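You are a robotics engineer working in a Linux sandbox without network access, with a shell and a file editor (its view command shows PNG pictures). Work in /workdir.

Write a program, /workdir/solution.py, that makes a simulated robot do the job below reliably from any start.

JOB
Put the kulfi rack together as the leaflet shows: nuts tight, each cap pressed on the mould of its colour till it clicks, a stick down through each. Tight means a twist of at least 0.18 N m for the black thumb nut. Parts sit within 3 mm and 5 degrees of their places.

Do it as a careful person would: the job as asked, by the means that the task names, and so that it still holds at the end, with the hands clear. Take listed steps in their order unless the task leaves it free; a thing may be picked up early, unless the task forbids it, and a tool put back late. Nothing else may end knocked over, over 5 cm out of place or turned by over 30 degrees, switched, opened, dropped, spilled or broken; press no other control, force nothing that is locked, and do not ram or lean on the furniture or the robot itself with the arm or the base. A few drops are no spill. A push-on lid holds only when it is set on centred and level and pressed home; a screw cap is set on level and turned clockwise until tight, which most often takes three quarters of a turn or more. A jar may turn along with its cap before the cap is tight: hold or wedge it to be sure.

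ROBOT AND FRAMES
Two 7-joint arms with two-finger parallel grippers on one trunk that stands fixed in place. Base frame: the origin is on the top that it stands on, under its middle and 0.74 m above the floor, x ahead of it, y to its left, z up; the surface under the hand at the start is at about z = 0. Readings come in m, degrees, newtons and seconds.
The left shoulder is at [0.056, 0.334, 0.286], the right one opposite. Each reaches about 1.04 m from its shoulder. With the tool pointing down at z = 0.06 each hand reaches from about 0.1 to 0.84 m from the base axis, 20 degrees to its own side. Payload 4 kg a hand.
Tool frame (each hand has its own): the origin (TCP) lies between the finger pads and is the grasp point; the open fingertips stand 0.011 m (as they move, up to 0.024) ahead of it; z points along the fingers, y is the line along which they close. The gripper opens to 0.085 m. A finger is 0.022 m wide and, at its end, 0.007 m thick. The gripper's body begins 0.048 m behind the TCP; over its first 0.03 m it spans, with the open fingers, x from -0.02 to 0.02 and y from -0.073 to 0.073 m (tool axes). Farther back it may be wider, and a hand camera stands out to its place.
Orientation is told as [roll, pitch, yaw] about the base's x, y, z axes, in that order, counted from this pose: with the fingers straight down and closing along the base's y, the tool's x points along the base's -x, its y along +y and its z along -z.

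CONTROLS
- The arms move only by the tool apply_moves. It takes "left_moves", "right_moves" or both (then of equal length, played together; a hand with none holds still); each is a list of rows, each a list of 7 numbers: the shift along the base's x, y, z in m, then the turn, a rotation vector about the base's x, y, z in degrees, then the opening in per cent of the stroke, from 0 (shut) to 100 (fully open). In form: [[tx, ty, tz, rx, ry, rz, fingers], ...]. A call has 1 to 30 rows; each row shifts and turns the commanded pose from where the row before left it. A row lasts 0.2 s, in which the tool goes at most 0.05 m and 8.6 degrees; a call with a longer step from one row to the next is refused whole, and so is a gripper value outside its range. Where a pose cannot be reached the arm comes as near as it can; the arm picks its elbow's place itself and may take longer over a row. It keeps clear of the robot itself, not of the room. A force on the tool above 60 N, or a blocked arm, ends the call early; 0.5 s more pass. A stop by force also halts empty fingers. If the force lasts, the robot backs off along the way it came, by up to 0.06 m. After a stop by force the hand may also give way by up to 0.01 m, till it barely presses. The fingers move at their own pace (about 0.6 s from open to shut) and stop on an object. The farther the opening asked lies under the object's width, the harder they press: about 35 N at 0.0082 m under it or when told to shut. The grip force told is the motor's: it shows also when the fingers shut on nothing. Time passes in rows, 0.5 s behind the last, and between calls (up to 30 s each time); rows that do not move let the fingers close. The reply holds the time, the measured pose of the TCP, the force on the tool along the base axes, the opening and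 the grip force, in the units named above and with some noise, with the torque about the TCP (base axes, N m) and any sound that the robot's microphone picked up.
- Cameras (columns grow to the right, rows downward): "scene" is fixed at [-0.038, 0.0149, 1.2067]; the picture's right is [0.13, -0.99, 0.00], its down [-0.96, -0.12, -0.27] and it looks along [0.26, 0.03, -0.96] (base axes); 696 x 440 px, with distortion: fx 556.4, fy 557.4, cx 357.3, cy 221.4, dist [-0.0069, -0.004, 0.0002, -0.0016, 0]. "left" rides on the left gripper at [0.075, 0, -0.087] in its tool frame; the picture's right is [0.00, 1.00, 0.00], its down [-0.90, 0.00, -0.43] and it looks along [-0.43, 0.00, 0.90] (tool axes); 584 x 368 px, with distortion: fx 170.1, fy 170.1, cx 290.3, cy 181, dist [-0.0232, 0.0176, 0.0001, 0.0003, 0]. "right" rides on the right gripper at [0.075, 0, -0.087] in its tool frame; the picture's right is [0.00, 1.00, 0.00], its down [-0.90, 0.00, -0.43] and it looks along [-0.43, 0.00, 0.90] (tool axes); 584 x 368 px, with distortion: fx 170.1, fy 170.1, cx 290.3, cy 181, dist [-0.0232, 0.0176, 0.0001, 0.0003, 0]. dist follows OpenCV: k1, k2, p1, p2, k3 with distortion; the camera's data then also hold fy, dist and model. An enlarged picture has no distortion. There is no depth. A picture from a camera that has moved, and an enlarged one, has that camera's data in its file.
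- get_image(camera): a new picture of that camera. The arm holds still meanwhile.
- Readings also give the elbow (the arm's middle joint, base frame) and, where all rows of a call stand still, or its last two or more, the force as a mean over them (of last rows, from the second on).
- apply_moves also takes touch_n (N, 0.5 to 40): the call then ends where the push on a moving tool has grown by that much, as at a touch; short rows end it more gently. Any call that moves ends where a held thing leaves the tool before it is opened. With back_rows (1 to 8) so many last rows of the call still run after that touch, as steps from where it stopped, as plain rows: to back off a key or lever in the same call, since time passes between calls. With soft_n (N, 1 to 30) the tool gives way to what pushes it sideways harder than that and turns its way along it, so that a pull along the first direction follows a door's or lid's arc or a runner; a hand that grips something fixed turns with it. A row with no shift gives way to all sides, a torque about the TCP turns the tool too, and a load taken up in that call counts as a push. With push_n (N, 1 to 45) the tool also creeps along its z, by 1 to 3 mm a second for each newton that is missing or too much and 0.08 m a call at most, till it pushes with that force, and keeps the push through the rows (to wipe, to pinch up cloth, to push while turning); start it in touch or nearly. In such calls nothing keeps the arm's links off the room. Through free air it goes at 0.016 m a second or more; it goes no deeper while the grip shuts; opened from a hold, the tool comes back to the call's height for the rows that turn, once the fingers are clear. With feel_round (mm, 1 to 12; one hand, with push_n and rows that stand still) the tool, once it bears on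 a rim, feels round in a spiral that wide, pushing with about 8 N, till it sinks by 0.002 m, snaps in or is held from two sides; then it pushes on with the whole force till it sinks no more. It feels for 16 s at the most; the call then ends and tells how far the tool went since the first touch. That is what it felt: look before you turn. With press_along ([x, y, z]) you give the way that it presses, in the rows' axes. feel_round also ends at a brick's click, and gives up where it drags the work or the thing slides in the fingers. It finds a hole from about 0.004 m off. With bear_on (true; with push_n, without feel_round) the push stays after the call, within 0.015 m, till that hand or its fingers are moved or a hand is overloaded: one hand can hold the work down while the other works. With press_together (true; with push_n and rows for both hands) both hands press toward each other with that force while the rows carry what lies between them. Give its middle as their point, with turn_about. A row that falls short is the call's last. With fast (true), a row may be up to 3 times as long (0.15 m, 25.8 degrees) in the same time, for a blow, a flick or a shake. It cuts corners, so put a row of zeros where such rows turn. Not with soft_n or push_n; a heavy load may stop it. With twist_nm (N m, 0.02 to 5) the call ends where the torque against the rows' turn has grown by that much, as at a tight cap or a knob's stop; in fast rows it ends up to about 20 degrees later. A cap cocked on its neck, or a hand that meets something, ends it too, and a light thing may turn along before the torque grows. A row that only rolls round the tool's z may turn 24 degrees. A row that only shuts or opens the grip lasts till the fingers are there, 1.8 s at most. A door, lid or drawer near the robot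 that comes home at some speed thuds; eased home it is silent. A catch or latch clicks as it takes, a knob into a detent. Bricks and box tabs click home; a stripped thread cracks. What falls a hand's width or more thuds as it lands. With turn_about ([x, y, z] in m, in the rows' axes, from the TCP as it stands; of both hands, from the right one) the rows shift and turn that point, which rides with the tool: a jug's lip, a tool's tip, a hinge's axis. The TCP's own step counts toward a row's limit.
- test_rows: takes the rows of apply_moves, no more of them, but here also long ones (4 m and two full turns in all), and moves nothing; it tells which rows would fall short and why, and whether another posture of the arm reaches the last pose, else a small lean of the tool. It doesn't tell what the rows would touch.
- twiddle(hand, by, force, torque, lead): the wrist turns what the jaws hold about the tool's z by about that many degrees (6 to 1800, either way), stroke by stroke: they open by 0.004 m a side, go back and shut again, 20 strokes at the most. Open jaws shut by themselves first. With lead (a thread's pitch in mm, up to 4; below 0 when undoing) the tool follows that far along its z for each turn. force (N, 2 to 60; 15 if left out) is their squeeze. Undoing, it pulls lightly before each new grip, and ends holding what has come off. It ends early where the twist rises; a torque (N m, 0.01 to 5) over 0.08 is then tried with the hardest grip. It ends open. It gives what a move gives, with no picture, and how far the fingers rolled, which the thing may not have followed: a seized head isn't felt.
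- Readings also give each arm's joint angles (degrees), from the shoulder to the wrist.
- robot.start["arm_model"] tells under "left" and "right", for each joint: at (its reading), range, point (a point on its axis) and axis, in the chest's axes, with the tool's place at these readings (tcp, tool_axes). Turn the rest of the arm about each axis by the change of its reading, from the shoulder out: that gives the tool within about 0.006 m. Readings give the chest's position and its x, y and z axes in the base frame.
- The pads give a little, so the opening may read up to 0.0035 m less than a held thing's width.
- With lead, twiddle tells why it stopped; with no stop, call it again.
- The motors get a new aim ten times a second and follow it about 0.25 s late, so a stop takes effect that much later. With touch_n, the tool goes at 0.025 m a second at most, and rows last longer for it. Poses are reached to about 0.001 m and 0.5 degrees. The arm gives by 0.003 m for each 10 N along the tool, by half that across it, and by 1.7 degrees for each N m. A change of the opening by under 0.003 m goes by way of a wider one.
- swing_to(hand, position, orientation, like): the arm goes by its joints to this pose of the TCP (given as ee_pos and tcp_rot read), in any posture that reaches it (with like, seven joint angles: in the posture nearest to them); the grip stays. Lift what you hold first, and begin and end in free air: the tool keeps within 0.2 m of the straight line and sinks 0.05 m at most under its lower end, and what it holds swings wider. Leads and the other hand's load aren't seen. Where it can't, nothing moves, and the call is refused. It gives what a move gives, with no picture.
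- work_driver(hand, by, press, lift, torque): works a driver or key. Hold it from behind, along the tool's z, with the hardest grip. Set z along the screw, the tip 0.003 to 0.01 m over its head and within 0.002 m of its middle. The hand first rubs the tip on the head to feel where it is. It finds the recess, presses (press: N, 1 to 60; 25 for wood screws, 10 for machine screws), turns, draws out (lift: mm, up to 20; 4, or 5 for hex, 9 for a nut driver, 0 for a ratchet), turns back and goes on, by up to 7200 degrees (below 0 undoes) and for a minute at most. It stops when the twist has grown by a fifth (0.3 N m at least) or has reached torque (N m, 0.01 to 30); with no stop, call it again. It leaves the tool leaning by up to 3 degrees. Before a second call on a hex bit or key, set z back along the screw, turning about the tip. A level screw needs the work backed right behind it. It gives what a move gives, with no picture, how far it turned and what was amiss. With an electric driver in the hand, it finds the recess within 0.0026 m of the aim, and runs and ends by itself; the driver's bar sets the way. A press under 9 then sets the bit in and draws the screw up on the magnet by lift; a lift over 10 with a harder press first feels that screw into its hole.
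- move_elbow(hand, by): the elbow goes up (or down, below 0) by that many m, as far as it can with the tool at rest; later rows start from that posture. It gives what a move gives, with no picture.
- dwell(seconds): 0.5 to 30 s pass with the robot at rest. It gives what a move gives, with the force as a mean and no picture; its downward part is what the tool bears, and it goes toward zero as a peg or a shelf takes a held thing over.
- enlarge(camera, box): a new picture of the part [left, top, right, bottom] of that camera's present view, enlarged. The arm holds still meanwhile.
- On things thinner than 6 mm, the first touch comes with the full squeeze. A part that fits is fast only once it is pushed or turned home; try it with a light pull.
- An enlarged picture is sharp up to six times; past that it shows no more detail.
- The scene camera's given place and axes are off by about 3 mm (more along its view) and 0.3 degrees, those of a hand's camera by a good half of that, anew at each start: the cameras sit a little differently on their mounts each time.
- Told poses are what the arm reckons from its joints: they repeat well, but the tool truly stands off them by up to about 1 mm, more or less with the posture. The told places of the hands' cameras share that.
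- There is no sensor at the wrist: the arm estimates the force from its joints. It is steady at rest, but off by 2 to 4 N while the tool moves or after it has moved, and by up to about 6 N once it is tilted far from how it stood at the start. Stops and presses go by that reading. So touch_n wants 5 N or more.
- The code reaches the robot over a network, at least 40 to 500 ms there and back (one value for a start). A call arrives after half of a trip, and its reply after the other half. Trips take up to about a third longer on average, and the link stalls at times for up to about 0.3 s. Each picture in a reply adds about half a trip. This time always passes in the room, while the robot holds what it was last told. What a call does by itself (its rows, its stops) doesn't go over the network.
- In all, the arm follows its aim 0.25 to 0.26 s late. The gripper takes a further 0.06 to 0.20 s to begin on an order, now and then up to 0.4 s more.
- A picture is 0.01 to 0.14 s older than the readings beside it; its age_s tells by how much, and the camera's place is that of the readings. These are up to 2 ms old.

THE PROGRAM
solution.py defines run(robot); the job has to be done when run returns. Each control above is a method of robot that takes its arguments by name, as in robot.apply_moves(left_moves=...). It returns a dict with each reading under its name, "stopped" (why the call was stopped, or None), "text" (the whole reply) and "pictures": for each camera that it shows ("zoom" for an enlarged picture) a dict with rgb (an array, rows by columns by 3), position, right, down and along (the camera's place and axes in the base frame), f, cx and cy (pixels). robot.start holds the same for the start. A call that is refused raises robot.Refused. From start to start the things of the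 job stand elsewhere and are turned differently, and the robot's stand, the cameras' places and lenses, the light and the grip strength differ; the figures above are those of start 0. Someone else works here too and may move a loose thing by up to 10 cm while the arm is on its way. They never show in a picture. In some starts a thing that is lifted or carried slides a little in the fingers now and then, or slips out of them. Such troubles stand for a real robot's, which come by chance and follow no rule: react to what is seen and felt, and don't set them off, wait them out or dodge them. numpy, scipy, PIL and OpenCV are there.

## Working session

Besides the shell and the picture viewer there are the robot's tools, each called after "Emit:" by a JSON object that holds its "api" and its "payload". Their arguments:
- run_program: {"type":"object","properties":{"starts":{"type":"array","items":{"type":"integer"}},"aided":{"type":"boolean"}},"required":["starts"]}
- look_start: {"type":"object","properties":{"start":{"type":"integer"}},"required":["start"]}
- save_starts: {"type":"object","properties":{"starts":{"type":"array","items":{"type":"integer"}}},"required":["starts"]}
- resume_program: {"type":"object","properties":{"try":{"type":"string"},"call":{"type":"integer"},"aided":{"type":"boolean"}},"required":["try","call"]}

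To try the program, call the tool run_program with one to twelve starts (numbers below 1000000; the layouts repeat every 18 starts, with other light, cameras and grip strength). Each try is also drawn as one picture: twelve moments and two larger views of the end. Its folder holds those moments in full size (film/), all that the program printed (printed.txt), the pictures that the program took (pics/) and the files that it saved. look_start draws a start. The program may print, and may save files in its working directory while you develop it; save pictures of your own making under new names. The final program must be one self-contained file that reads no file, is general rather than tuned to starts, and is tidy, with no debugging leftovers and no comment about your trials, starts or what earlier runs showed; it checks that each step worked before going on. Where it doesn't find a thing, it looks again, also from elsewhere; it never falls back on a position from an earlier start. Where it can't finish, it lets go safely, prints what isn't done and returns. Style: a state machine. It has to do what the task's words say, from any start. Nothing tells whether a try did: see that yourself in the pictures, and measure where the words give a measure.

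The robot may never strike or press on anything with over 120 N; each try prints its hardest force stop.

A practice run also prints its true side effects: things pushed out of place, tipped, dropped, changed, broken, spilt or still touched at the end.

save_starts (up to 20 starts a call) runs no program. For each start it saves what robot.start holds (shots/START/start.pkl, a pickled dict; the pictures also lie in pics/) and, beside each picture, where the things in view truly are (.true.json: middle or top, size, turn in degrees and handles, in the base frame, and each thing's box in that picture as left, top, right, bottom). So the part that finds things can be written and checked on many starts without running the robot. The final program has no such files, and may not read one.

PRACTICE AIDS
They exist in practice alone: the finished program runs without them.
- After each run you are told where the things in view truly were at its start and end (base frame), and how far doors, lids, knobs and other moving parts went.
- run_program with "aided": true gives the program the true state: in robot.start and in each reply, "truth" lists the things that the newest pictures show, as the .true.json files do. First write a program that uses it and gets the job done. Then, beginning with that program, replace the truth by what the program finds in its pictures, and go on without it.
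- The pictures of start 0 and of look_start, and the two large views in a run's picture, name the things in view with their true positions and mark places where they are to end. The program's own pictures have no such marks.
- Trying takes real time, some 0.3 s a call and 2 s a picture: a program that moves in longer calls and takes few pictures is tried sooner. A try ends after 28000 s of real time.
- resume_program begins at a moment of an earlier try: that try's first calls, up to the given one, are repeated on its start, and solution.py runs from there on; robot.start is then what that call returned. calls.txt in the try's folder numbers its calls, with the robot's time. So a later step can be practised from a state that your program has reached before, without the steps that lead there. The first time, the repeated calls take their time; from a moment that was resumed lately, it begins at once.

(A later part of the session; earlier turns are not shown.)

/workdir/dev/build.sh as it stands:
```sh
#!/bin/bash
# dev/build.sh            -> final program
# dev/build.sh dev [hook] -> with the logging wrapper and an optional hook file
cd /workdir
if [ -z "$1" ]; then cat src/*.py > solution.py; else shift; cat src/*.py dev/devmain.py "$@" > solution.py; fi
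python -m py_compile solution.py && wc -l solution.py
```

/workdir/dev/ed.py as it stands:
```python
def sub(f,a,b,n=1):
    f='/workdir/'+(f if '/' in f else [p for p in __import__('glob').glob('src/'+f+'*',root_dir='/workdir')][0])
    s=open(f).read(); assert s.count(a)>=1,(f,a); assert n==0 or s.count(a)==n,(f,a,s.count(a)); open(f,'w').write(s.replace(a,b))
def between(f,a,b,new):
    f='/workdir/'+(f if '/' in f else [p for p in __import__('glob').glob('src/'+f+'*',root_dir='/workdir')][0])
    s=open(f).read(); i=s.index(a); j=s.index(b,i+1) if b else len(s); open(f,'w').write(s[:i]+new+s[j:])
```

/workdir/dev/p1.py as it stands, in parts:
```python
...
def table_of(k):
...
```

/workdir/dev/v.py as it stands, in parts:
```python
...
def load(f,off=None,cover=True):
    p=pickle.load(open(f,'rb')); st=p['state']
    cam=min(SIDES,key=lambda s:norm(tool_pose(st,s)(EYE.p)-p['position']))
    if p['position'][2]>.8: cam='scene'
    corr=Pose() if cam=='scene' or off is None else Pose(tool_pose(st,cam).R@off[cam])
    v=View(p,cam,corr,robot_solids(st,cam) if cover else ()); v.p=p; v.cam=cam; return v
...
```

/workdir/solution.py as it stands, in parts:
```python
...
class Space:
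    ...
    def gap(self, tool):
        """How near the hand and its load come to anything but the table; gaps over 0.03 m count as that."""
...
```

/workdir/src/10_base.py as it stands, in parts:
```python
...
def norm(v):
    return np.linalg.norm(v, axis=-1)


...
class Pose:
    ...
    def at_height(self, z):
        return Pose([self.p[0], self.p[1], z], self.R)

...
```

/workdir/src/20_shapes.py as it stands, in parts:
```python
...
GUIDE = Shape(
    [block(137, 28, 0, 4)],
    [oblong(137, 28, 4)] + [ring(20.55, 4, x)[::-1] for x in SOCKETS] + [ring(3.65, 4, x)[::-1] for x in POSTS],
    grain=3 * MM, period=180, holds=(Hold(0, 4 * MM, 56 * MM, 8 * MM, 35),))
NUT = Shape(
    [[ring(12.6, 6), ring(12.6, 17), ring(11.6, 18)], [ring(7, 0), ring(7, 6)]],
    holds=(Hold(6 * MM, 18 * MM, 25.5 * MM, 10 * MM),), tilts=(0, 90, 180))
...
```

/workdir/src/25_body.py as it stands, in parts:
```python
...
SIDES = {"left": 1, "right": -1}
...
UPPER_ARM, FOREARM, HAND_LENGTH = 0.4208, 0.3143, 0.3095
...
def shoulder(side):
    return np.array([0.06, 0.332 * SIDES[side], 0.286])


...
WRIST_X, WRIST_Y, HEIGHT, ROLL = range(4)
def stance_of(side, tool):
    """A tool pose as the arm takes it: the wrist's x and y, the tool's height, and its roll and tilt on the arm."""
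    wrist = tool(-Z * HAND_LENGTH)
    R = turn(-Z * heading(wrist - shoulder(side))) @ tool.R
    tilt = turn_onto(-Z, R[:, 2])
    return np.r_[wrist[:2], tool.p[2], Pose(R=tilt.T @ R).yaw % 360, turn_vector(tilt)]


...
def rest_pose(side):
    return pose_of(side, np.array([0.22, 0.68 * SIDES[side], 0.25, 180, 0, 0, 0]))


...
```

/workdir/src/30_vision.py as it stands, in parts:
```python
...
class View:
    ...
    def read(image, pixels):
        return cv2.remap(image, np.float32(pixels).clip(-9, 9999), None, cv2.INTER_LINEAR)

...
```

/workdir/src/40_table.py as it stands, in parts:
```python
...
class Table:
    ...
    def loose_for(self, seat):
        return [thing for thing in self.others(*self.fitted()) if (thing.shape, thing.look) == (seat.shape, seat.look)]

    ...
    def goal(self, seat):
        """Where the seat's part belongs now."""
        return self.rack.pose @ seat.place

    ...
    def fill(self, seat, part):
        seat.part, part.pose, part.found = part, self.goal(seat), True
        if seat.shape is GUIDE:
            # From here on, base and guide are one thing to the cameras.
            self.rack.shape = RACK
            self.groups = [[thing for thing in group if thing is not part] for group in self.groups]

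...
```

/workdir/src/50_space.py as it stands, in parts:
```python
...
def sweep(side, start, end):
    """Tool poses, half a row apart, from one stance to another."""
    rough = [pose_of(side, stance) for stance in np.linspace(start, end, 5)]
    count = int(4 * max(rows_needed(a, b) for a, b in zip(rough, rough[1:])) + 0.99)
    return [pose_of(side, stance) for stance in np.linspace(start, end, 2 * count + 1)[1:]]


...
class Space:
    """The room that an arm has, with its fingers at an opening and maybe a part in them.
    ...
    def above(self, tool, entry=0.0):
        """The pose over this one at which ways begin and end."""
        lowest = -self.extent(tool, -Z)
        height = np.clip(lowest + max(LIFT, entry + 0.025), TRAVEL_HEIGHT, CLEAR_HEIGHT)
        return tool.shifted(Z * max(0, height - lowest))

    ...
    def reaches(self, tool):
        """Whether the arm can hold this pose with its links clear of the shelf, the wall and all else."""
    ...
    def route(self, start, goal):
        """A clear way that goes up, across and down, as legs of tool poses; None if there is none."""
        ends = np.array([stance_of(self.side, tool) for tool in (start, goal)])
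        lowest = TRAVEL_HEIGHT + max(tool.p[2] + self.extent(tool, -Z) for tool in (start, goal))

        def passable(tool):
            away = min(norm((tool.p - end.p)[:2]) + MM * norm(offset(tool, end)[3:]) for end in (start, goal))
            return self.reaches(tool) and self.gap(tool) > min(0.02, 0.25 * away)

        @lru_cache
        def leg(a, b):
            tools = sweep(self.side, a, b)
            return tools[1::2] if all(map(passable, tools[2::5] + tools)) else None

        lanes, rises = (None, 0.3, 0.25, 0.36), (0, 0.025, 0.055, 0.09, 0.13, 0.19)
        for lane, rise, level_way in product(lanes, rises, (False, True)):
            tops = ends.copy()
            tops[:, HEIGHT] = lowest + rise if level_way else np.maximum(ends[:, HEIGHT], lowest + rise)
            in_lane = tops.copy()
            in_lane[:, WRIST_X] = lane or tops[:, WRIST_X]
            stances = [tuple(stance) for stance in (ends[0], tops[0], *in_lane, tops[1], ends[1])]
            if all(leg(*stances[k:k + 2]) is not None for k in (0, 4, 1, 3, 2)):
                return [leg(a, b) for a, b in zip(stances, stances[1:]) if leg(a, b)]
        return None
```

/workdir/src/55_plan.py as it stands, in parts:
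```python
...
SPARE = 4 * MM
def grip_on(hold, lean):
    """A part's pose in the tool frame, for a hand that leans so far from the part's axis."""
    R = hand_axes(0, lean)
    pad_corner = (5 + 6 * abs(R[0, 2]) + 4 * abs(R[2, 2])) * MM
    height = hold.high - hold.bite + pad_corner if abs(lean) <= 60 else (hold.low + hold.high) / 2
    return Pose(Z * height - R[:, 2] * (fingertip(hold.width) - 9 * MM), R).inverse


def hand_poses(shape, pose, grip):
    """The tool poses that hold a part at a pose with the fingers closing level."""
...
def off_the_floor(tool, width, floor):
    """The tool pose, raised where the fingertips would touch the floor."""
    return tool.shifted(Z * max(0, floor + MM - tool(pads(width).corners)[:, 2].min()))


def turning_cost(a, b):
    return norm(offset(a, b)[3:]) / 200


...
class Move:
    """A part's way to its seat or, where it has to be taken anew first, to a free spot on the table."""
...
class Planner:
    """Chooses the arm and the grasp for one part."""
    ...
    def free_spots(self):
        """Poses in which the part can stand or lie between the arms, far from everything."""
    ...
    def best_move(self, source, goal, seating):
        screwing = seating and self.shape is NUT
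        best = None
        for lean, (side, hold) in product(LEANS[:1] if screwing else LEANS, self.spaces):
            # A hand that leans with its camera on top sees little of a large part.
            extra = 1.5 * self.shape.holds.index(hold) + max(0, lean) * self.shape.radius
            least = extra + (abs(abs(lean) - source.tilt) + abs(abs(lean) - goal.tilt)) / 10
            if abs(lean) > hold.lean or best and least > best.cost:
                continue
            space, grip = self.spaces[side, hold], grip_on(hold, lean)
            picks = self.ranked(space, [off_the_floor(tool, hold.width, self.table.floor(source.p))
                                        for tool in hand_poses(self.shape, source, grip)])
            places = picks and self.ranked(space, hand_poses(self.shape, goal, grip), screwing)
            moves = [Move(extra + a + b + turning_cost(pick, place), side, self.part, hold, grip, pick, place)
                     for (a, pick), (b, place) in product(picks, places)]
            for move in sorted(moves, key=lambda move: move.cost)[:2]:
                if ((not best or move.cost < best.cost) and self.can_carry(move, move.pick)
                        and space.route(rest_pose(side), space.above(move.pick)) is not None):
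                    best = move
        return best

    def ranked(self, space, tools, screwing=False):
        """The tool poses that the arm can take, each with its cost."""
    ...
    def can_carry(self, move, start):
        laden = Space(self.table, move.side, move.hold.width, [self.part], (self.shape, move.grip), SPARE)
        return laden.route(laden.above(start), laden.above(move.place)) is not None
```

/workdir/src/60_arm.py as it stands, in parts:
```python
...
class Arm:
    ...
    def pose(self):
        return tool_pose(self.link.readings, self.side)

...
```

View /workdir/runs/026_start6/pics/000_scene.png

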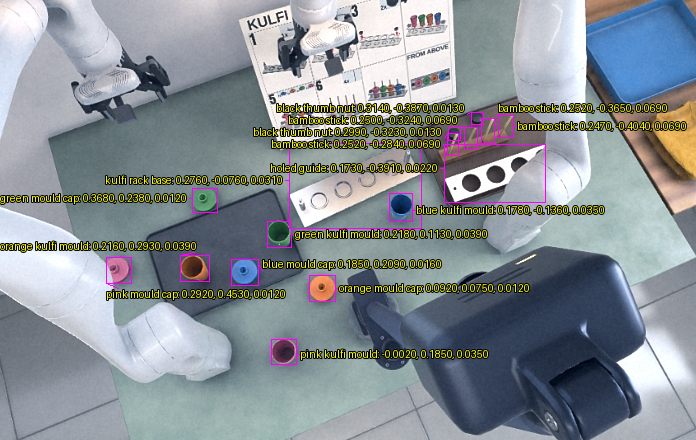

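```bash
cd /workdir && cat > /tmp/q.py <<'E'
import sys; sys.argv=['x']
exec(open('/workdir/dev/p1.py').read())
tb=table_of(6); seat=tb.seats[0]; part=tb.loose_for(seat)[0]; goal=tb.goal(seat)
P=Planner(tb,part,[]); hold=GUIDE.holds[0]; side='right'; sp=P.spaces[side,hold]
grip=grip_on(hold,-35); pick=hand_poses(GUIDE,part.pose,grip)[1]; place=hand_poses(GUIDE,goal,grip)[0]
print(pick.p,sp.above(pick).p,stance_of(side,pick),stance_of(side,place))
print('in',sp.route(rest_pose(side),sp.above(pick)) is not None)
la=Space(tb,side,hold.width,[part],(GUIDE,grip),SPARE)
print('carry',la.route(la.above(pick),la.above(place)) is not None, la.above(pick).p)
for s in (sp,la):
  print([(round(h,2),s.reaches(pick.at_height(h)),round(s.gap(pick.at_height(h))*1e3),round(norm(pick.at_height(h)(-Z*HAND_LENGTH)-shoulder(side)),3)) for h in np.arange(.02,.4,.03)])
for h in(.2,.25,.3):
  a,b=stance_of(side,pick.at_height(h)),stance_of(side,place.at_height(h))
  print(h,[(la.reaches(t),round(la.gap(t)*1e3)) for t in sweep(side,a,b)[::6]])
E
OMP_NUM_THREADS=1 python /tmp/q.py | sed 's/np.float64//g; s/np.True_/T/g; s/np.False_/F/g'
```

```text
[ 0.1727 -0.3973  0.0367] [ 0.1727 -0.3973  0.1175] [  0.1634  -0.5745   0.0367 153.9144  15.39    31.4348   0.    ] [  0.2664   0.1075   0.0657 208.1518 -16.5133  30.8595   0.    ]
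in True
carry False [ 0.1727 -0.3973  0.1209]
[((0.02), T, 0, (0.264)), ((0.05), T, 6, (0.264)), ((0.08), T, 6, (0.268)), ((0.11), T, 6, (0.275)), ((0.14), T, 23, (0.285)), ((0.17), T, 24, (0.297)), ((0.2), T, 15, (0.312)), ((0.23), T, 15, (0.329)), ((0.26), T, 15, (0.348)), ((0.29), T, 16, (0.369)), ((0.32), T, 17, (0.39)), ((0.35), T, 23, (0.413)), ((0.38), T, 23, (0.436))]
[((0.02), T, 0, (0.264)), ((0.05), T, 6, (0.264)), ((0.08), T, 5, (0.268)), ((0.11), T, 14, (0.275)), ((0.14), T, 24, (0.285)), ((0.17), T, 27, (0.297)), ((0.2), T, 19, (0.312)), ((0.23), T, 20, (0.329)), ((0.26), T, 20, (0.348)), ((0.29), T, 20, (0.369)), ((0.32), T, 19, (0.39)), ((0.35), T, 28, (0.413)), ((0.38), T, 28, (0.436))]
0.2 [(T, 12), (T, 0), (False, -24), (False, -43), (False, -41), (False, -42), (False, -19), (T, 0), (T, 0), (T, 4), (T, 30), (T, 30), (T, 30)]
0.25 [(T, 11), (T, 0), (T, -23), (False, -41), (False, -42), (T, -42), (T, -18), (T, 0), (T, 0), (T, 0), (T, 30), (T, 30), (T, 30)]
0.3 [(T, 11), (T, 0), (T, -16), (False, -41), (False, -42), (T, -42), (T, -12), (T, 0), (T, 0), (T, 0), (T, 30), (T, 30), (T, 30)]
```

```bash
cd /workdir && sed -i 's/lanes, rises = (None, 0.3, 0.25, 0.36), /lanes, rises = (None, 0.3, 0.25, 0.36, 0.44), /' src/50_space.py && (OMP_NUM_THREADS=1 python dev/p1.py 6 & OMP_NUM_THREADS=1 python dev/p1.py 11; wait)
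```

```text
6 19s G:r35/12 N:r5/8>r0/3a210 N:r0/3a210 M:r20/5 M:l0/0 M:r0/2 M:l0/1 C:l5/1 C:l0/0 C:r0/0 C:r0/1 S:l0/2 S:r5/2 S:r5/2 S:r5/2
11 30s G:r25/9 N:r5/7>r0/2a210 N:NONE[ 0.032 -0.402]->[ 0.2775 -0.2608] M:l0/0 M:l0/0 M:r10/3 M:l0/1 C:r0/0 C:l30/7 C:r0/1 C:r0/1 S:r5/2 S:r5/2 S:r5/1 S:r0/1
```

Emit:
{"api": "look_start", "payload": {"start": 11}}

```text
t: 0.0
left_ee_pos: [0.4575, 0.0491, 0.2182]
left_tcp_rot: [0.0, 0.0, 0.1]
left_contact_force: [0.0, 0.0, 0.0]
left_ft_torque: [0.0, 0.0, 0.0]
left_width: 0.0852
left_gripper_force: 0.0
left_joint angles: [19.0, 31.0, -25.8, 85.1, 14.1, 67.1, 132.8]
left_elbow: [0.264, 0.2661, 0.648]
right_ee_pos: [0.4363, -0.3973, 0.2431]
right_tcp_rot: [0.0, 0.0, 0.1]
right_contact_force: [0.0, 0.0, 0.0]
right_ft_torque: [0.0, 0.0, 0.0]
right_width: 0.0852
right_gripper_force: 0.1
right_joint angles: [44.3, 30.2, 81.5, 104.5, -31.3, 73.3, -134.1]
right_elbow: [0.2229, -0.1859, 0.646]
chest position: [0.0001, 0.0001, 0.2856]
chest axes: [[1.0, 0.0004, 0.0], [-0.0004, 1.0, 0.0], [0.0, 0.0, 1.0]]
pictures: runs/027_start11/pics/000_scene.png, runs/027_start11/pics/000_right.png, runs/027_start11/pics/000_left.png
```

```bash
cd /workdir && python - <<'E'
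import cv2,numpy as np
a=cv2.imread('runs/027_start11/pics/000_scene.png'); b=cv2.imread('shots/29/pics/000_scene.png')
cv2.imwrite('dev/g.png',np.hstack([a,b]))
E
python - <<'E'
import json,glob
for k in (11,29):
  for f in glob.glob(f'/workdir/shots/{k}/pics/*.true.json'):
    j=json.load(open(f)); j=j['things'] if isinstance(j,dict) else j
    print(k,f[-20:],[(t['name'],t['centre']) for t in j if 'nut' in t['name']])
E
```

```text
11 /000_scene.true.json [('black thumb nut', [0.304, -0.368, 0.013]), ('black thumb nut', [0.032, -0.402, 0.009])]
11 /000_right.true.json [('black thumb nut', [0.304, -0.368, 0.013]), ('black thumb nut', [0.032, -0.402, 0.009])]
11 s/000_left.true.json [('black thumb nut', [0.304, -0.368, 0.013]), ('black thumb nut', [0.032, -0.402, 0.009])]
29 /000_scene.true.json [('black thumb nut', [0.304, -0.368, 0.013]), ('black thumb nut', [0.032, -0.402, 0.009])]
29 /000_right.true.json [('black thumb nut', [0.304, -0.368, 0.013]), ('black thumb nut', [0.032, -0.402, 0.009])]
29 s/000_left.true.json [('black thumb nut', [0.304, -0.368, 0.013]), ('black thumb nut', [0.032, -0.402, 0.009])]
```

View /workdir/dev/g.png

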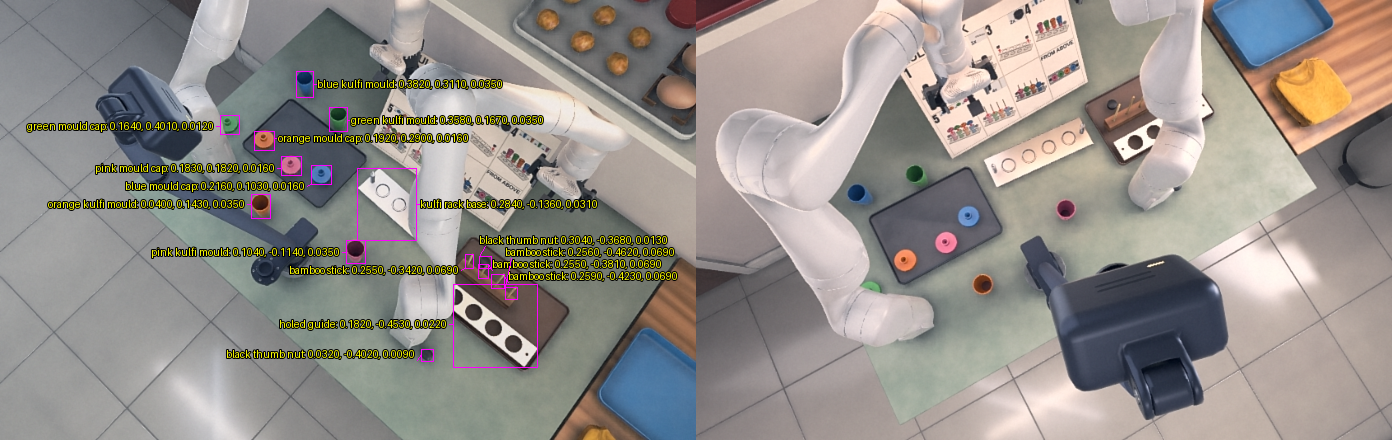

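```bash
cd /workdir && cat > /tmp/q.py <<'E'
import sys; sys.argv=['x']
exec(open('/workdir/dev/p1.py').read())
tb=table_of(11); tb.fill(tb.seats[0],tb.loose_for(tb.seats[0])[0]); seat=tb.seats[2]; part=min(tb.loose_for(seat),key=lambda t:t.pose.p[0]); goal=tb.goal(seat)
P=Planner(tb,part,[]); hold=NUT.holds[0]
spots=P.free_spots(); print([s.p[:2] for s in spots[:4]])
for side in SIDES:
  sp=P.spaces[side,hold]
  for lean in range(-85,86,5):
    grip=grip_on(hold,lean); s=''
    for c,t in P.ranked(sp,[off_the_floor(t,hold.width,0) for t in hand_poses(NUT,part.pose,grip)]):
        st=stance_of(side,t); pl=sorted(P.ranked(sp,hand_poses(NUT,spots[0],grip)),key=lambda p:p[0]+turning_cost(t,p[1]))
        s+=f"| c{c:.1f} w{st[:2].round(2)} r{st[3]:.0f} g{sp.gap(t)*1e3:.0f} in{int(sp.route(rest_pose(side),sp.above(t)) is not None)} "+''.join(str(int(P.can_carry(Move(0,side,part,hold,grip,t,p),t))) for _,p in pl[:6])
    if s: print(side[0],lean,s)
E
OMP_NUM_THREADS=1 python /tmp/q.py | cut -c1-330
```

```text
[array([0.48, 0.16]), array([0.16, 0.  ]), array([0.48, 0.4 ]), array([0.32, 0.44])]
r -45 | c7.9 w[-0.17 -0.52] r171 g6 in1 0| c5.2 w[-0.13 -0.56] r174 g10 in1 0| c4.5 w[-0.08 -0.6 ] r178 g16 in1 0| c4.5 w[-0.03 -0.62] r182 g16 in1 0| c4.8 w[ 0.03 -0.63] r185 g10 in1 1| c7.9 w[ 0.09 -0.62] r189 g6 in1 1
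r -40 | c8.3 w[-0.15 -0.51] r170 g5 in1 0| c5.4 w[-0.12 -0.55] r174 g9 in1 0| c4.3 w[-0.07 -0.58] r178 g16 in1 0| c4.3 w[-0.02 -0.6 ] r182 g16 in1 0| c4.9 w[ 0.03 -0.61] r186 g10 in1 1| c8.3 w[ 0.09 -0.6 ] r190 g5 in1 1
```

```bash
cd /workdir && cat > /tmp/e.py <<'E'
exec(open('/workdir/dev/ed.py').read())
sub('50','''            in_lane[:, WRIST_X] = lane or tops[:, WRIST_X]
''','''            if lane:
                # A wrist that is behind the shoulder gives it a wide berth.
                x, y = (tops[:, :2] - shoulder(self.side)[:2]).T
                in_lane[:, WRIST_X] = lane
                in_lane[:, WRIST_Y] += np.sign(y) * (0.04 - x).clip(0)
''')
sub('55','key=lambda move: move.cost)[:2]:','key=lambda move: move.cost)[:2 if best else 4]:')
E
python /tmp/e.py; (OMP_NUM_THREADS=1 python dev/p1.py 11 0 1 2 3 4 5 6 7 > /tmp/a & OMP_NUM_THREADS=1 python dev/p1.py 8 9 10 12 13 14 15 16 17 > /tmp/b; wait); cat /tmp/a /tmp/b
```

```text
11 25s G:r25/9 N:r5/7>r0/2a210 N:r40/9>l0/2a210 M:l0/0 M:l0/0 M:r10/3 M:l0/1 C:r0/0 C:l30/7 C:r0/1 C:r0/1 S:r5/2 S:r5/2 S:r5/1 S:r0/1
0 12s G:l5/6 N:l0/3a210 N:r0/1a210 M:l0/0 M:r0/2 M:l0/0 M:l15/4 C:l15/4 C:r0/0 C:r0/0 C:r10/4 S:r0/0 S:r0/0 S:r0/0 S:r0/0
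1 13s G:l0/4 N:l0/6a210 N:r0/1a210 M:l0/1 M:l35/8 M:l0/1 M:r0/3 C:r0/2 C:l10/2 C:l0/1 C:l0/0 S:l0/1 S:r0/1 S:r0/0 S:r0/0
2 19s G:l15/9 N:r0/1a210 N:r0/1a210 M:l0/0 M:l5/1 M:r0/0 M:r0/0 C:r5/3 C:r0/1 C:l15/4 C:r15/6 S:r0/0 S:r0/0 S:r0/0 S:r0/0
3 12s G:l0/3 N:l0/3a210 N:l0/3a210 M:l30/7 M:l0/1 M:r0/2 M:l5/2 C:l0/1 C:r0/3 C:l0/0 C:l0/1 S:l0/0 S:l0/0 S:l0/0 S:l0/0
4 16s G:r20/8 N:r0/1a210 N:r0/1>l0/9a45 M:r0/0 M:l0/1 M:l0/0 M:l10/4 C:r10/4 C:r0/0 C:l15/4 C:l0/1 S:r0/0 S:r0/0 S:r5/2 S:r10/4
5 37s G:l10/8 N:l0/2a210 N:r35/9>l0/1a210 M:NONE[0.496 0.239]->[0.4   0.079] M:r0/1 M:r0/0 M:l15/4 C:l0/0 C:r5/4 C:l0/0 C:r0/0 S:r0/1 S:r0/0 S:r0/0 S:r0/0
6 24s G:r35/12 N:r5/8>r0/3a210 N:r0/3a210 M:r20/5 M:l0/0 M:r0/2 M:l0/1 C:l5/1 C:l0/0 C:r0/0 C:r0/1 S:l0/2 S:r5/2 S:r5/2 S:r5/2
7 23s G:r5/6 N:l5/3>l0/1a210 N:r0/1a210 M:l0/0 M:r0/0 M:l0/1 M:r0/0 C:r0/1 C:l0/1 C:r0/2 C:r0/2 S:r0/0 S:r0/0 S:r0/0 S:r0/0
8 19s G:r5/5 N:r0/1a210 N:r0/2a210 M:l0/0 M:l0/0 M:r0/0 M:l0/1 C:r0/1 C:r0/0 C:r10/4 C:r0/1 S:r0/0 S:r0/0 S:r0/0 S:r0/0
9 12s G:l5/6 N:r0/1a210 N:r0/5a120 M:l0/1 M:l25/6 M:r0/0 M:l0/1 C:l0/0 C:r5/3 C:r0/1 C:r0/0 S:r0/0 S:r0/0 S:r0/0 S:r0/0
10 20s G:r5/6 N:r15/3>r0/1a210 N:r0/1a210 M:r0/0 M:r0/0 M:l0/1 M:l0/2 C:l0/0 C:l0/2 C:r5/2 C:r10/4 S:r0/0 S:r0/0 S:r0/0 S:r0/0
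12 20s G:l5/6 N:l0/1a210 N:l10/4>r0/1a210 M:r0/2 M:l0/1 M:r0/2 M:r0/0 C:l5/1 C:l0/0 C:l10/4 C:r0/1 S:r0/0 S:r0/0 S:r0/0 S:r0/0
13 16s G:r5/6 N:l0/2a210 N:r0/1a210 M:l0/0 M:l0/1 M:r0/1 M:r0/2 C:r0/0 C:r0/0 C:r0/0 C:r5/3 S:r0/0 S:r0/0 S:r0/0 S:r0/0
14 12s G:r5/6 N:r0/1a210 N:r0/1a210 M:l0/0 M:l0/1 M:r0/1 M:r0/1 C:r0/0 C:l0/2 C:r0/0 C:r10/4 S:r0/0 S:r0/0 S:r0/0 S:r0/0
15 30s G:l15/10 N:r15/4>l0/1a210 N:l25/8>r0/1a210 M:r0/1 M:l0/1 M:l5/1 M:l0/1 C:r15/5 C:l5/2 C:l30/8 C:r0/0 S:r0/0 S:r0/0 S:r0/0 S:r0/0
16 18s G:r10/6 N:l20/6>r0/1a210 N:r0/1>l0/2a210 M:l0/1 M:r0/2 M:l15/4 M:l0/1 C:l5/1 C:l0/0 C:r0/0 C:l5/2 S:r0/0 S:r0/0 S:r0/0 S:r0/0
17 15s G:r10/6 N:r0/5a210 N:r0/1a210 M:l0/0 M:r0/2 M:r0/1 M:l0/2 C:r15/4 C:r0/0 C:r0/1 C:r0/1 S:r0/0 S:r0/0 S:r0/0 S:r0/0
```

```bash
cd /workdir && dev/build.sh dev
```

```text
1745 solution.py
```

Emit:
{"api": "run_program", "payload": {"starts": [0,4,5,6,9,11,15,16], "aided": true}}

```text
start 0: the program ran to its end; ended at 978 s after 557 calls; force stops 0; side effects: none; picture: runs/028_start0/film.png
truly, at the start (base frame, m): kulfi rack base middle [0.194, -0.028, 0.031], turned -66.0 degrees; holed guide middle [0.275, -0.35, 0.022], turned -90.0 degrees; pink kulfi mould middle [0.378, 0.309, 0.039], turned 41.0 degrees; bamboo stick middle [0.349, -0.24, 0.069], turned -90.0 degrees; green kulfi mould middle [0.491, 0.211, 0.035], turned -60.0 degrees; bamboo stick middle [0.349, -0.28, 0.069], turned -90.0 degrees; orange kulfi mould middle [0.32, 0.174, 0.039], turned -134.0 degrees; bamboo stick middle [0.353, -0.32, 0.069], turned -90.0 degrees; blue kulfi mould middle [0.509, 0.343, 0.035], turned 102.0 degrees; bamboo stick middle [0.349, -0.359, 0.069], turned -90.0 degrees; black thumb nut middle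 [0.491, -0.551, 0.009], turned 94.0 degrees; black thumb nut middle [0.161, -0.285, 0.009], turned -124.0 degrees; pink mould cap middle [0.196, 0.457, 0.012], turned 95.0 degrees; green mould cap middle [0.351, 0.036, 0.012], turned -75.0 degrees; orange mould cap middle [0.16, 0.162, 0.012], turned -177.0 degrees; blue mould cap middle [0.146, 0.271, 0.012], turned 78.0 degrees
truly, at the end (base frame, m): kulfi rack base middle [0.195, -0.026, 0.031], turned -66.0 degrees; holed guide middle [0.195, -0.026, 0.051], turned -66.0 degrees; pink kulfi mould middle [0.16, 0.055, 0.043], turned -11.0 degrees; bamboo stick middle [0.16, 0.054, 0.077], turned -37.0 degrees; green kulfi mould middle [0.184, 0.001, 0.043], turned -105.0 degrees; bamboo stick middle [0.183, 0.001, 0.077], turned -68.0 degrees; orange kulfi mould middle [0.207, -0.052, 0.043], turned -155.0 degrees; bamboo stick middle [0.207, -0.052, 0.077], turned -38.0 degrees; blue kulfi mould middle [0.23, -0.105, 0.043], turned 42.0 degrees; bamboo stick middle [0.231, -0.105, 0.077], turned 2.0 degrees; black thumb nut middle [0.245, -0.141, 0.062], turned 149.0 degrees; black thumb nut middle [0.145, 0.088, 0.062], turned -131.0 degrees; pink mould cap middle [0.16, 0.054, 0.082], turned -10.0 degrees; green mould cap middle [0.183, 0.001, 0.082], turned -77.0 degrees; orange mould cap middle [0.207, -0.052, 0.082], turned 179.0 degrees; blue mould cap middle [0.23, -0.105, 0.082], turned 118.0 degrees
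[123s #49] aim: the left arm has no clear way
[848s #466] insert: the stick for the green cap does not go down into its seat
[945s #535] insert: the stick for the blue cap does not go down into its seat
The kulfi rack is put together.
t 978.1 calls 557 cpu 58

start 4: the program ran to its end; ended at 1216 s after 607 calls; force stops 0; side effects: none; picture: runs/028_start4/film.png
truly, at the start (base frame, m): kulfi rack base middle [0.149, -0.125, 0.031], turned -91.0 degrees; holed guide middle [0.231, -0.441, 0.022], turned -92.0 degrees; pink kulfi mould middle [0.172, 0.168, 0.035], turned 34.0 degrees; bamboo stick middle [0.31, -0.334, 0.069], turned -92.0 degrees; green kulfi mould middle [0.252, 0.166, 0.039], turned 105.0 degrees; bamboo stick middle [0.308, -0.374, 0.069], turned -92.0 degrees; orange kulfi mould middle [0.444, 0.18, 0.035], turned -33.0 degrees; bamboo stick middle [0.31, -0.415, 0.069], turned -92.0 degrees; blue kulfi mould middle [0.239, 0.245, 0.039], turned -17.0 degrees; bamboo stick middle [0.305, -0.454, 0.069], turned -92.0 degrees; black thumb nut middle [0.326, -0.555, 0.013], turned -58.0 degrees; black thumb nut middle [0.304, -0.643, 0.009], turned -140.0 degrees; pink mould cap middle [0.417, 0.321, 0.012], turned 77.0 degrees; green mould cap middle [0.321, -0.144, 0.012], turned 155.0 degrees; orange mould cap middle [0.233, 0.402, 0.012], turned 37.0 degrees; blue mould cap middle [0.248, 0.005, 0.012], turned -7.0 degrees
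truly, at the end (base frame, m): kulfi rack base middle [0.142, -0.131, 0.031], turned -95.0 degrees; holed guide middle [0.142, -0.132, 0.051], turned -95.0 degrees; pink kulfi mould middle [0.172, 0.168, 0.035], turned 34.0 degrees; bamboo stick middle [0.31, -0.334, 0.069], turned -92.0 degrees; green kulfi mould middle [0.252, 0.166, 0.039], turned 105.0 degrees; bamboo stick middle [0.308, -0.374, 0.069], turned -92.0 degrees; orange kulfi mould middle [0.444, 0.18, 0.035], turned -33.0 degrees; bamboo stick middle [0.31, -0.415, 0.069], turned -92.0 degrees; blue kulfi mould middle [0.239, 0.245, 0.039], turned -17.0 degrees; bamboo stick middle [0.305, -0.454, 0.069], turned -92.0 degrees; black thumb nut middle [0.153, -0.007, 0.062], turned 98.0 degrees; black thumb nut middle [0.131, -0.256, 0.062], turned -149.0 degrees; pink mould cap middle [0.417, 0.321, 0.012], turned 77.0 degrees; green mould cap middle [0.321, -0.144, 0.012], turned 155.0 degrees; orange mould cap middle [0.233, 0.402, 0.012], turned 37.0 degrees; blue mould cap middle [0.248, 0.005, 0.012], turned -7.0 degrees
[658s #350] release: the left arm fell short
[925s #512] screw: the left arm was stopped: stopped in row 2 (left hand): the held thing left the tool; the commanded pose is now the measured one
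Not done: second nut, pink mould, green mould, orange mould, blue mould, pink cap, green cap, orange cap, blue cap, stick for the pink cap, stick for the green cap, stick for the orange cap, stick for the blue cap
t 1216.0 calls 607 cpu 170

start 5: the program ran to its end; ended at 802 s after 541 calls; force stops 0; side effects: none; picture: runs/028_start5/film.png
truly, at the start (base frame, m): kulfi rack base middle [0.313, 0.079, 0.031], turned -180.0 degrees; holed guide middle [0.275, -0.357, 0.022], turned -86.0 degrees; pink kulfi mould middle [0.496, 0.239, 0.035], turned 57.0 degrees; bamboo stick middle [0.341, -0.241, 0.069], turned -86.0 degrees; green kulfi mould middle [0.127, 0.195, 0.035], turned -125.0 degrees; bamboo stick middle [0.344, -0.281, 0.069], turned -86.0 degrees; orange kulfi mould middle [0.399, -0.072, 0.035], turned 126.0 degrees; bamboo stick middle [0.348, -0.321, 0.069], turned -86.0 degrees; blue kulfi mould middle [0.5, 0.341, 0.035], turned -101.0 degrees; bamboo stick middle [0.35, -0.361, 0.069], turned -86.0 degrees; black thumb nut middle [0.265, -0.163, 0.009], turned 165.0 degrees; black thumb nut middle [0.409, -0.363, 0.013], turned 28.0 degrees; pink mould cap middle [0.339, 0.386, 0.016], turned 144.0 degrees; green mould cap middle [0.166, 0.356, 0.012], turned -130.0 degrees; orange mould cap middle [0.353, 0.51, 0.012], turned 67.0 degrees; blue mould cap middle [0.199, -0.048, 0.012], turned -52.0 degrees
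truly, at the end (base frame, m): kulfi rack base middle [0.313, 0.079, 0.031], turned -179.0 degrees; holed guide middle [0.313, 0.079, 0.051], turned 1.0 degrees; pink kulfi mould middle [0.4, 0.08, 0.043], turned 92.0 degrees; bamboo stick middle [0.399, 0.08, 0.077], turned -61.0 degrees; green kulfi mould middle [0.341, 0.08, 0.043], turned -147.0 degrees; bamboo stick middle [0.341, 0.08, 0.077], turned -63.0 degrees; orange kulfi mould middle [0.284, 0.08, 0.043], turned 117.0 degrees; bamboo stick middle [0.284, 0.079, 0.077], turned -42.0 degrees; blue kulfi mould middle [0.226, 0.079, 0.043], turned -132.0 degrees; bamboo stick middle [0.226, 0.078, 0.077], turned -7.0 degrees; black thumb nut middle [0.438, 0.08, 0.062], turned -168.0 degrees; black thumb nut middle [0.188, 0.078, 0.062], turned -177.0 degrees; pink mould cap middle [0.4, 0.08, 0.082], turned 112.0 degrees; green mould cap middle [0.341, 0.08, 0.082], turned -139.0 degrees; orange mould cap middle [0.284, 0.08, 0.082], turned -9.0 degrees; blue mould cap middle [0.226, 0.078, 0.082], turned -49.0 degrees
[428s #218] reach: the pink mould is not where it was expected
The kulfi rack is put together.
t 802.4 calls 541 cpu 59

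start 6: the program ran to its end; ended at 202 s after 100 calls; force stops 0; side effects: none; picture: runs/028_start6/film.png
truly, at the start (base frame, m): kulfi rack base middle [0.276, -0.076, 0.031], turned -87.0 degrees; holed guide middle [0.173, -0.391, 0.022], turned -93.0 degrees; pink kulfi mould middle [-0.002, 0.185, 0.035], turned -106.0 degrees; bamboo stick middle [0.252, -0.284, 0.069], turned -93.0 degrees; green kulfi mould middle [0.218, 0.113, 0.039], turned 86.0 degrees; bamboo stick middle [0.25, -0.324, 0.069], turned -93.0 degrees; orange kulfi mould middle [0.216, 0.293, 0.039], turned 155.0 degrees; bamboo stick middle [0.252, -0.365, 0.069], turned -93.0 degrees; blue kulfi mould middle [0.178, -0.136, 0.035], turned -99.0 degrees; bamboo stick middle [0.247, -0.404, 0.069], turned -93.0 degrees; black thumb nut middle [0.314, -0.387, 0.013], turned -62.0 degrees; black thumb nut middle [0.299, -0.323, 0.013], turned -80.0 degrees; pink mould cap middle [0.292, 0.453, 0.012], turned 61.0 degrees; green mould cap middle [0.368, 0.238, 0.012], turned -88.0 degrees; orange mould cap middle [0.092, 0.075, 0.012], turned -13.0 degrees; blue mould cap middle [0.185, 0.209, 0.016], turned 37.0 degrees
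truly, at the end (base frame, m): kulfi rack base middle [0.276, -0.076, 0.031], turned -87.0 degrees; holed guide middle [0.173, -0.391, 0.022], turned -93.0 degrees; pink kulfi mould middle [-0.002, 0.185, 0.035], turned -106.0 degrees; bamboo stick middle [0.252, -0.284, 0.069], turned -93.0 degrees; green kulfi mould middle [0.218, 0.113, 0.039], turned 86.0 degrees; bamboo stick middle [0.25, -0.324, 0.069], turned -93.0 degrees; orange kulfi mould middle [0.216, 0.293, 0.039], turned 155.0 degrees; bamboo stick middle [0.252, -0.365, 0.069], turned -93.0 degrees; blue kulfi mould middle [0.178, -0.136, 0.035], turned -99.0 degrees; bamboo stick middle [0.247, -0.404, 0.069], turned -93.0 degrees; black thumb nut middle [0.314, -0.387, 0.013], turned -62.0 degrees; black thumb nut middle [0.299, -0.323, 0.013], turned -80.0 degrees; pink mould cap middle [0.292, 0.453, 0.012], turned 61.0 degrees; green mould cap middle [0.368, 0.238, 0.012], turned -88.0 degrees; orange mould cap middle [0.092, 0.075, 0.012], turned -13.0 degrees; blue mould cap middle [0.185, 0.209, 0.016], turned 37.0 degrees
Not done: guide, first nut, second nut, pink mould, green mould, orange mould, blue mould, pink cap, green cap, orange cap, blue cap, stick for the pink cap, stick for the green cap, stick for the orange cap, stick for the blue cap
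t 201.7 calls 100 cpu 41

start 9: the program ran to its end; ended at 1189 s after 626 calls; force stops 0; side effects: none; picture: runs/028_start9/film.png
truly, at the start (base frame, m): kulfi rack base middle [0.35, -0.041, 0.031], turned -89.0 degrees; holed guide middle [0.275, -0.35, 0.022], turned -90.0 degrees; pink kulfi mould middle [0.283, 0.504, 0.035], turned -7.0 degrees; bamboo stick middle [0.349, -0.24, 0.069], turned -90.0 degrees; green kulfi mould middle [0.168, 0.411, 0.035], turned 17.0 degrees; bamboo stick middle [0.349, -0.28, 0.069], turned -90.0 degrees; orange kulfi mould middle [0.163, 0.172, 0.035], turned -33.0 degrees; bamboo stick middle [0.353, -0.321, 0.069], turned -90.0 degrees; blue kulfi mould middle [0.419, 0.339, 0.039], turned -108.0 degrees; bamboo stick middle [0.349, -0.36, 0.069], turned -90.0 degrees; black thumb nut middle [0.489, -0.353, 0.009], turned -132.0 degrees; black thumb nut middle [0.421, -0.251, 0.013], turned -7.0 degrees; pink mould cap middle [0.238, 0.067, 0.012], turned 48.0 degrees; green mould cap middle [0.124, 0.247, 0.012], turned -89.0 degrees; orange mould cap middle [0.277, 0.186, 0.016], turned -173.0 degrees; blue mould cap middle [0.197, -0.076, 0.012], turned 46.0 degrees
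truly, at the end (base frame, m): kulfi rack base middle [0.348, -0.038, 0.031], turned -90.0 degrees; holed guide middle [0.348, -0.038, 0.051], turned -90.0 degrees; pink kulfi mould middle [0.347, 0.049, 0.043], turned -98.0 degrees; bamboo stick middle [0.348, 0.049, 0.077], turned -72.0 degrees; green kulfi mould middle [0.348, -0.009, 0.043], turned -41.0 degrees; bamboo stick middle [0.348, -0.009, 0.077], turned -65.0 degrees; bamboo stick middle [0.348, -0.067, 0.077], turned -46.0 degrees; blue kulfi mould middle [0.349, -0.125, 0.043], turned -161.0 degrees; bamboo stick middle [0.349, -0.125, 0.077], turned -62.0 degrees; black thumb nut middle [0.349, -0.163, 0.062], turned -27.0 degrees; black thumb nut middle [0.348, 0.087, 0.062], turned 63.0 degrees; pink mould cap middle [0.347, 0.049, 0.082], turned 42.0 degrees; green mould cap middle [0.348, -0.009, 0.082], turned 6.0 degrees; orange mould cap middle [0.348, -0.067, 0.082], turned 169.0 degrees; blue mould cap middle [0.349, -0.125, 0.082], turned 21.0 degrees; folded yellow t-shirt middle [0.184, -0.759, 0.03], turned -89.0 degrees
[915s #462] verify: the stick for the pink cap does not sit in its place
[1065s #554] verify: the stick for the orange cap does not sit in its place
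The kulfi rack is put together.
t 1189.0 calls 626 cpu 64

start 11: the program ran to its end; ended at 506 s after 244 calls; force stops 0; side effects: none; picture: runs/028_start11/film.png
truly, at the start (base frame, m): kulfi rack base middle [0.284, -0.136, 0.031], turned -93.0 degrees; holed guide middle [0.182, -0.453, 0.022], turned -89.0 degrees; pink kulfi mould middle [0.104, -0.114, 0.035], turned -114.0 degrees; bamboo stick middle [0.255, -0.342, 0.069], turned -89.0 degrees; green kulfi mould middle [0.358, 0.167, 0.035], turned -5.0 degrees; bamboo stick middle [0.255, -0.381, 0.069], turned -89.0 degrees; orange kulfi mould middle [0.04, 0.143, 0.035], turned -122.0 degrees; bamboo stick middle [0.259, -0.423, 0.069], turned -89.0 degrees; blue kulfi mould middle [0.382, 0.311, 0.035], turned -135.0 degrees; bamboo stick middle [0.256, -0.462, 0.069], turned -89.0 degrees; black thumb nut middle [0.304, -0.368, 0.013], turned 112.0 degrees; black thumb nut middle [0.032, -0.402, 0.009], turned -169.0 degrees; pink mould cap middle [0.183, 0.182, 0.016], turned 92.0 degrees; green mould cap middle [0.164, 0.401, 0.012], turned -92.0 degrees; orange mould cap middle [0.192, 0.29, 0.016], turned -90.0 degrees; blue mould cap middle [0.216, 0.103, 0.016], turned 31.0 degrees
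truly, at the end (base frame, m): kulfi rack base middle [0.283, -0.137, 0.031], turned -93.0 degrees; holed guide middle [0.282, -0.137, 0.051], turned 87.0 degrees; pink kulfi mould middle [0.104, -0.114, 0.035], turned -114.0 degrees; green kulfi mould middle [0.358, 0.167, 0.035], turned -5.0 degrees; bamboo stick middle [0.255, -0.381, 0.069], turned -89.0 degrees; orange kulfi mould middle [0.04, 0.143, 0.035], turned -122.0 degrees; bamboo stick middle [0.259, -0.423, 0.069], turned -89.0 degrees; blue kulfi mould middle [0.382, 0.311, 0.035], turned -135.0 degrees; bamboo stick middle [0.256, -0.462, 0.069], turned -89.0 degrees; black thumb nut middle [0.289, -0.012, 0.062], turned 170.0 degrees; black thumb nut middle [0.032, -0.402, 0.009], turned -169.0 degrees; pink mould cap middle [0.183, 0.182, 0.016], turned 92.0 degrees; green mould cap middle [0.164, 0.401, 0.012], turned -92.0 degrees; orange mould cap middle [0.192, 0.29, 0.016], turned -90.0 degrees; blue mould cap middle [0.216, 0.103, 0.016], turned 31.0 degrees; folded yellow t-shirt middle [0.084, -0.859, 0.03], turned -89.0 degrees
Not done: second nut, pink mould, green mould, orange mould, blue mould, pink cap, green cap, orange cap, blue cap, stick for the pink cap, stick for the green cap, stick for the orange cap, stick for the blue cap
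t 505.9 calls 244 cpu 101

start 15: the program ran to its end; ended at 944 s after 642 calls; force stops 0; side effects: none; picture: runs/028_start15/film.png
truly, at the start (base frame, m): kulfi rack base middle [0.334, -0.085, 0.031], turned -99.0 degrees; holed guide middle [0.238, -0.404, 0.022], turned -92.0 degrees; pink kulfi mould middle [0.243, 0.247, 0.039], turned -29.0 degrees; bamboo stick middle [0.316, -0.297, 0.069], turned -92.0 degrees; green kulfi mould middle [0.303, 0.45, 0.035], turned -132.0 degrees; bamboo stick middle [0.314, -0.337, 0.069], turned -92.0 degrees; orange kulfi mould middle [0.447, 0.238, 0.035], turned 175.0 degrees; bamboo stick middle [0.316, -0.378, 0.069], turned -92.0 degrees; blue kulfi mould middle [0.37, 0.319, 0.039], turned -15.0 degrees; bamboo stick middle [0.311, -0.417, 0.069], turned -92.0 degrees; black thumb nut middle [0.444, -0.401, 0.009], turned -157.0 degrees; black thumb nut middle [0.138, -0.364, 0.009], turned -19.0 degrees; pink mould cap middle [0.071, 0.235, 0.012], turned -47.0 degrees; green mould cap middle [0.088, -0.183, 0.012], turned -38.0 degrees; orange mould cap middle [0.153, 0.39, 0.012], turned -171.0 degrees; blue mould cap middle [0.184, 0.044, 0.012], turned 25.0 degrees
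truly, at the end (base frame, m): kulfi rack base middle [0.332, -0.088, 0.031], turned -100.0 degrees; holed guide middle [0.332, -0.088, 0.051], turned -100.0 degrees; pink kulfi mould middle [0.347, -0.003, 0.043], turned -45.0 degrees; bamboo stick middle [0.346, -0.003, 0.077], turned -66.0 degrees; green kulfi mould middle [0.337, -0.06, 0.043], turned 142.0 degrees; bamboo stick middle [0.338, -0.059, 0.077], turned -67.0 degrees; orange kulfi mould middle [0.328, -0.117, 0.043], turned 136.0 degrees; bamboo stick middle [0.317, -0.175, 0.077], turned -33.0 degrees; blue kulfi mould middle [0.317, -0.174, 0.043], turned -95.0 degrees; bamboo stick middle [0.328, -0.117, 0.077], turned -46.0 degrees; black thumb nut middle [0.353, 0.035, 0.062], turned -77.0 degrees; black thumb nut middle [0.311, -0.212, 0.062], turned 43.0 degrees; pink mould cap middle [0.347, -0.003, 0.082], turned -14.0 degrees; green mould cap middle [0.337, -0.06, 0.082], turned -56.0 degrees; orange mould cap middle [0.328, -0.117, 0.082], turned -159.0 degrees; blue mould cap middle [0.317, -0.174, 0.082], turned -16.0 degrees
[749s #496] verify: the stick for the green cap does not sit in its place
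[891s #606] verify: the stick for the blue cap does not sit in its place
The kulfi rack is put together.
t 944.2 calls 642 cpu 77

start 16: the program ran to its end; ended at 1112 s after 597 calls; force stops 0; side effects: none; picture: runs/028_start16/film.png
truly, at the start (base frame, m): kulfi rack base middle [0.305, -0.111, 0.031], turned -129.0 degrees; holed guide middle [0.275, -0.44, 0.022], turned -89.0 degrees; pink kulfi mould middle [0.417, 0.084, 0.039], turned 144.0 degrees; bamboo stick middle [0.346, -0.328, 0.069], turned -89.0 degrees; green kulfi mould middle [0.226, 0.341, 0.035], turned -23.0 degrees; bamboo stick middle [0.347, -0.368, 0.069], turned -89.0 degrees; orange kulfi mould middle [0.507, 0.286, 0.035], turned 164.0 degrees; bamboo stick middle [0.352, -0.409, 0.069], turned -89.0 degrees; blue kulfi mould middle [0.349, 0.306, 0.039], turned -118.0 degrees; bamboo stick middle [0.349, -0.448, 0.069], turned -89.0 degrees; black thumb nut middle [0.144, -0.307, 0.009], turned -55.0 degrees; black thumb nut middle [0.463, -0.659, 0.009], turned 123.0 degrees; pink mould cap middle [0.501, 0.177, 0.012], turned 43.0 degrees; green mould cap middle [0.285, 0.128, 0.016], turned -81.0 degrees; orange mould cap middle [0.187, 0.087, 0.012], turned 131.0 degrees; blue mould cap middle [0.392, 0.393, 0.012], turned -162.0 degrees
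truly, at the end (base frame, m): kulfi rack base middle [0.306, -0.11, 0.031], turned -130.0 degrees; holed guide middle [0.306, -0.111, 0.051], turned -130.0 degrees; pink kulfi mould middle [0.362, -0.044, 0.043], turned 140.0 degrees; bamboo stick middle [0.361, -0.044, 0.077], turned -63.0 degrees; green kulfi mould middle [0.325, -0.087, 0.044], turned -44.0 degrees; bamboo stick middle [0.249, -0.177, 0.077], turned -78.0 degrees; orange kulfi mould middle [0.288, -0.132, 0.043], turned -175.0 degrees; bamboo stick middle [0.324, -0.089, 0.078], turned -32.0 degrees; blue kulfi mould middle [0.249, -0.177, 0.043], turned 158.0 degrees; bamboo stick middle [0.287, -0.132, 0.077], turned -34.0 degrees; black thumb nut middle [0.386, -0.014, 0.062], turned -137.0 degrees; black thumb nut middle [0.226, -0.206, 0.062], turned -113.0 degrees; pink mould cap middle [0.362, -0.044, 0.082], turned 20.0 degrees; green mould cap middle [0.324, -0.089, 0.083], turned -86.0 degrees; orange mould cap middle [0.287, -0.133, 0.082], turned 133.0 degrees; blue mould cap middle [0.249, -0.177, 0.082], turned 135.0 degrees
[821s #411] carry: the orange cap is not in the fingers
The kulfi rack is put together.
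t 1112.0 calls 597 cpu 73
```

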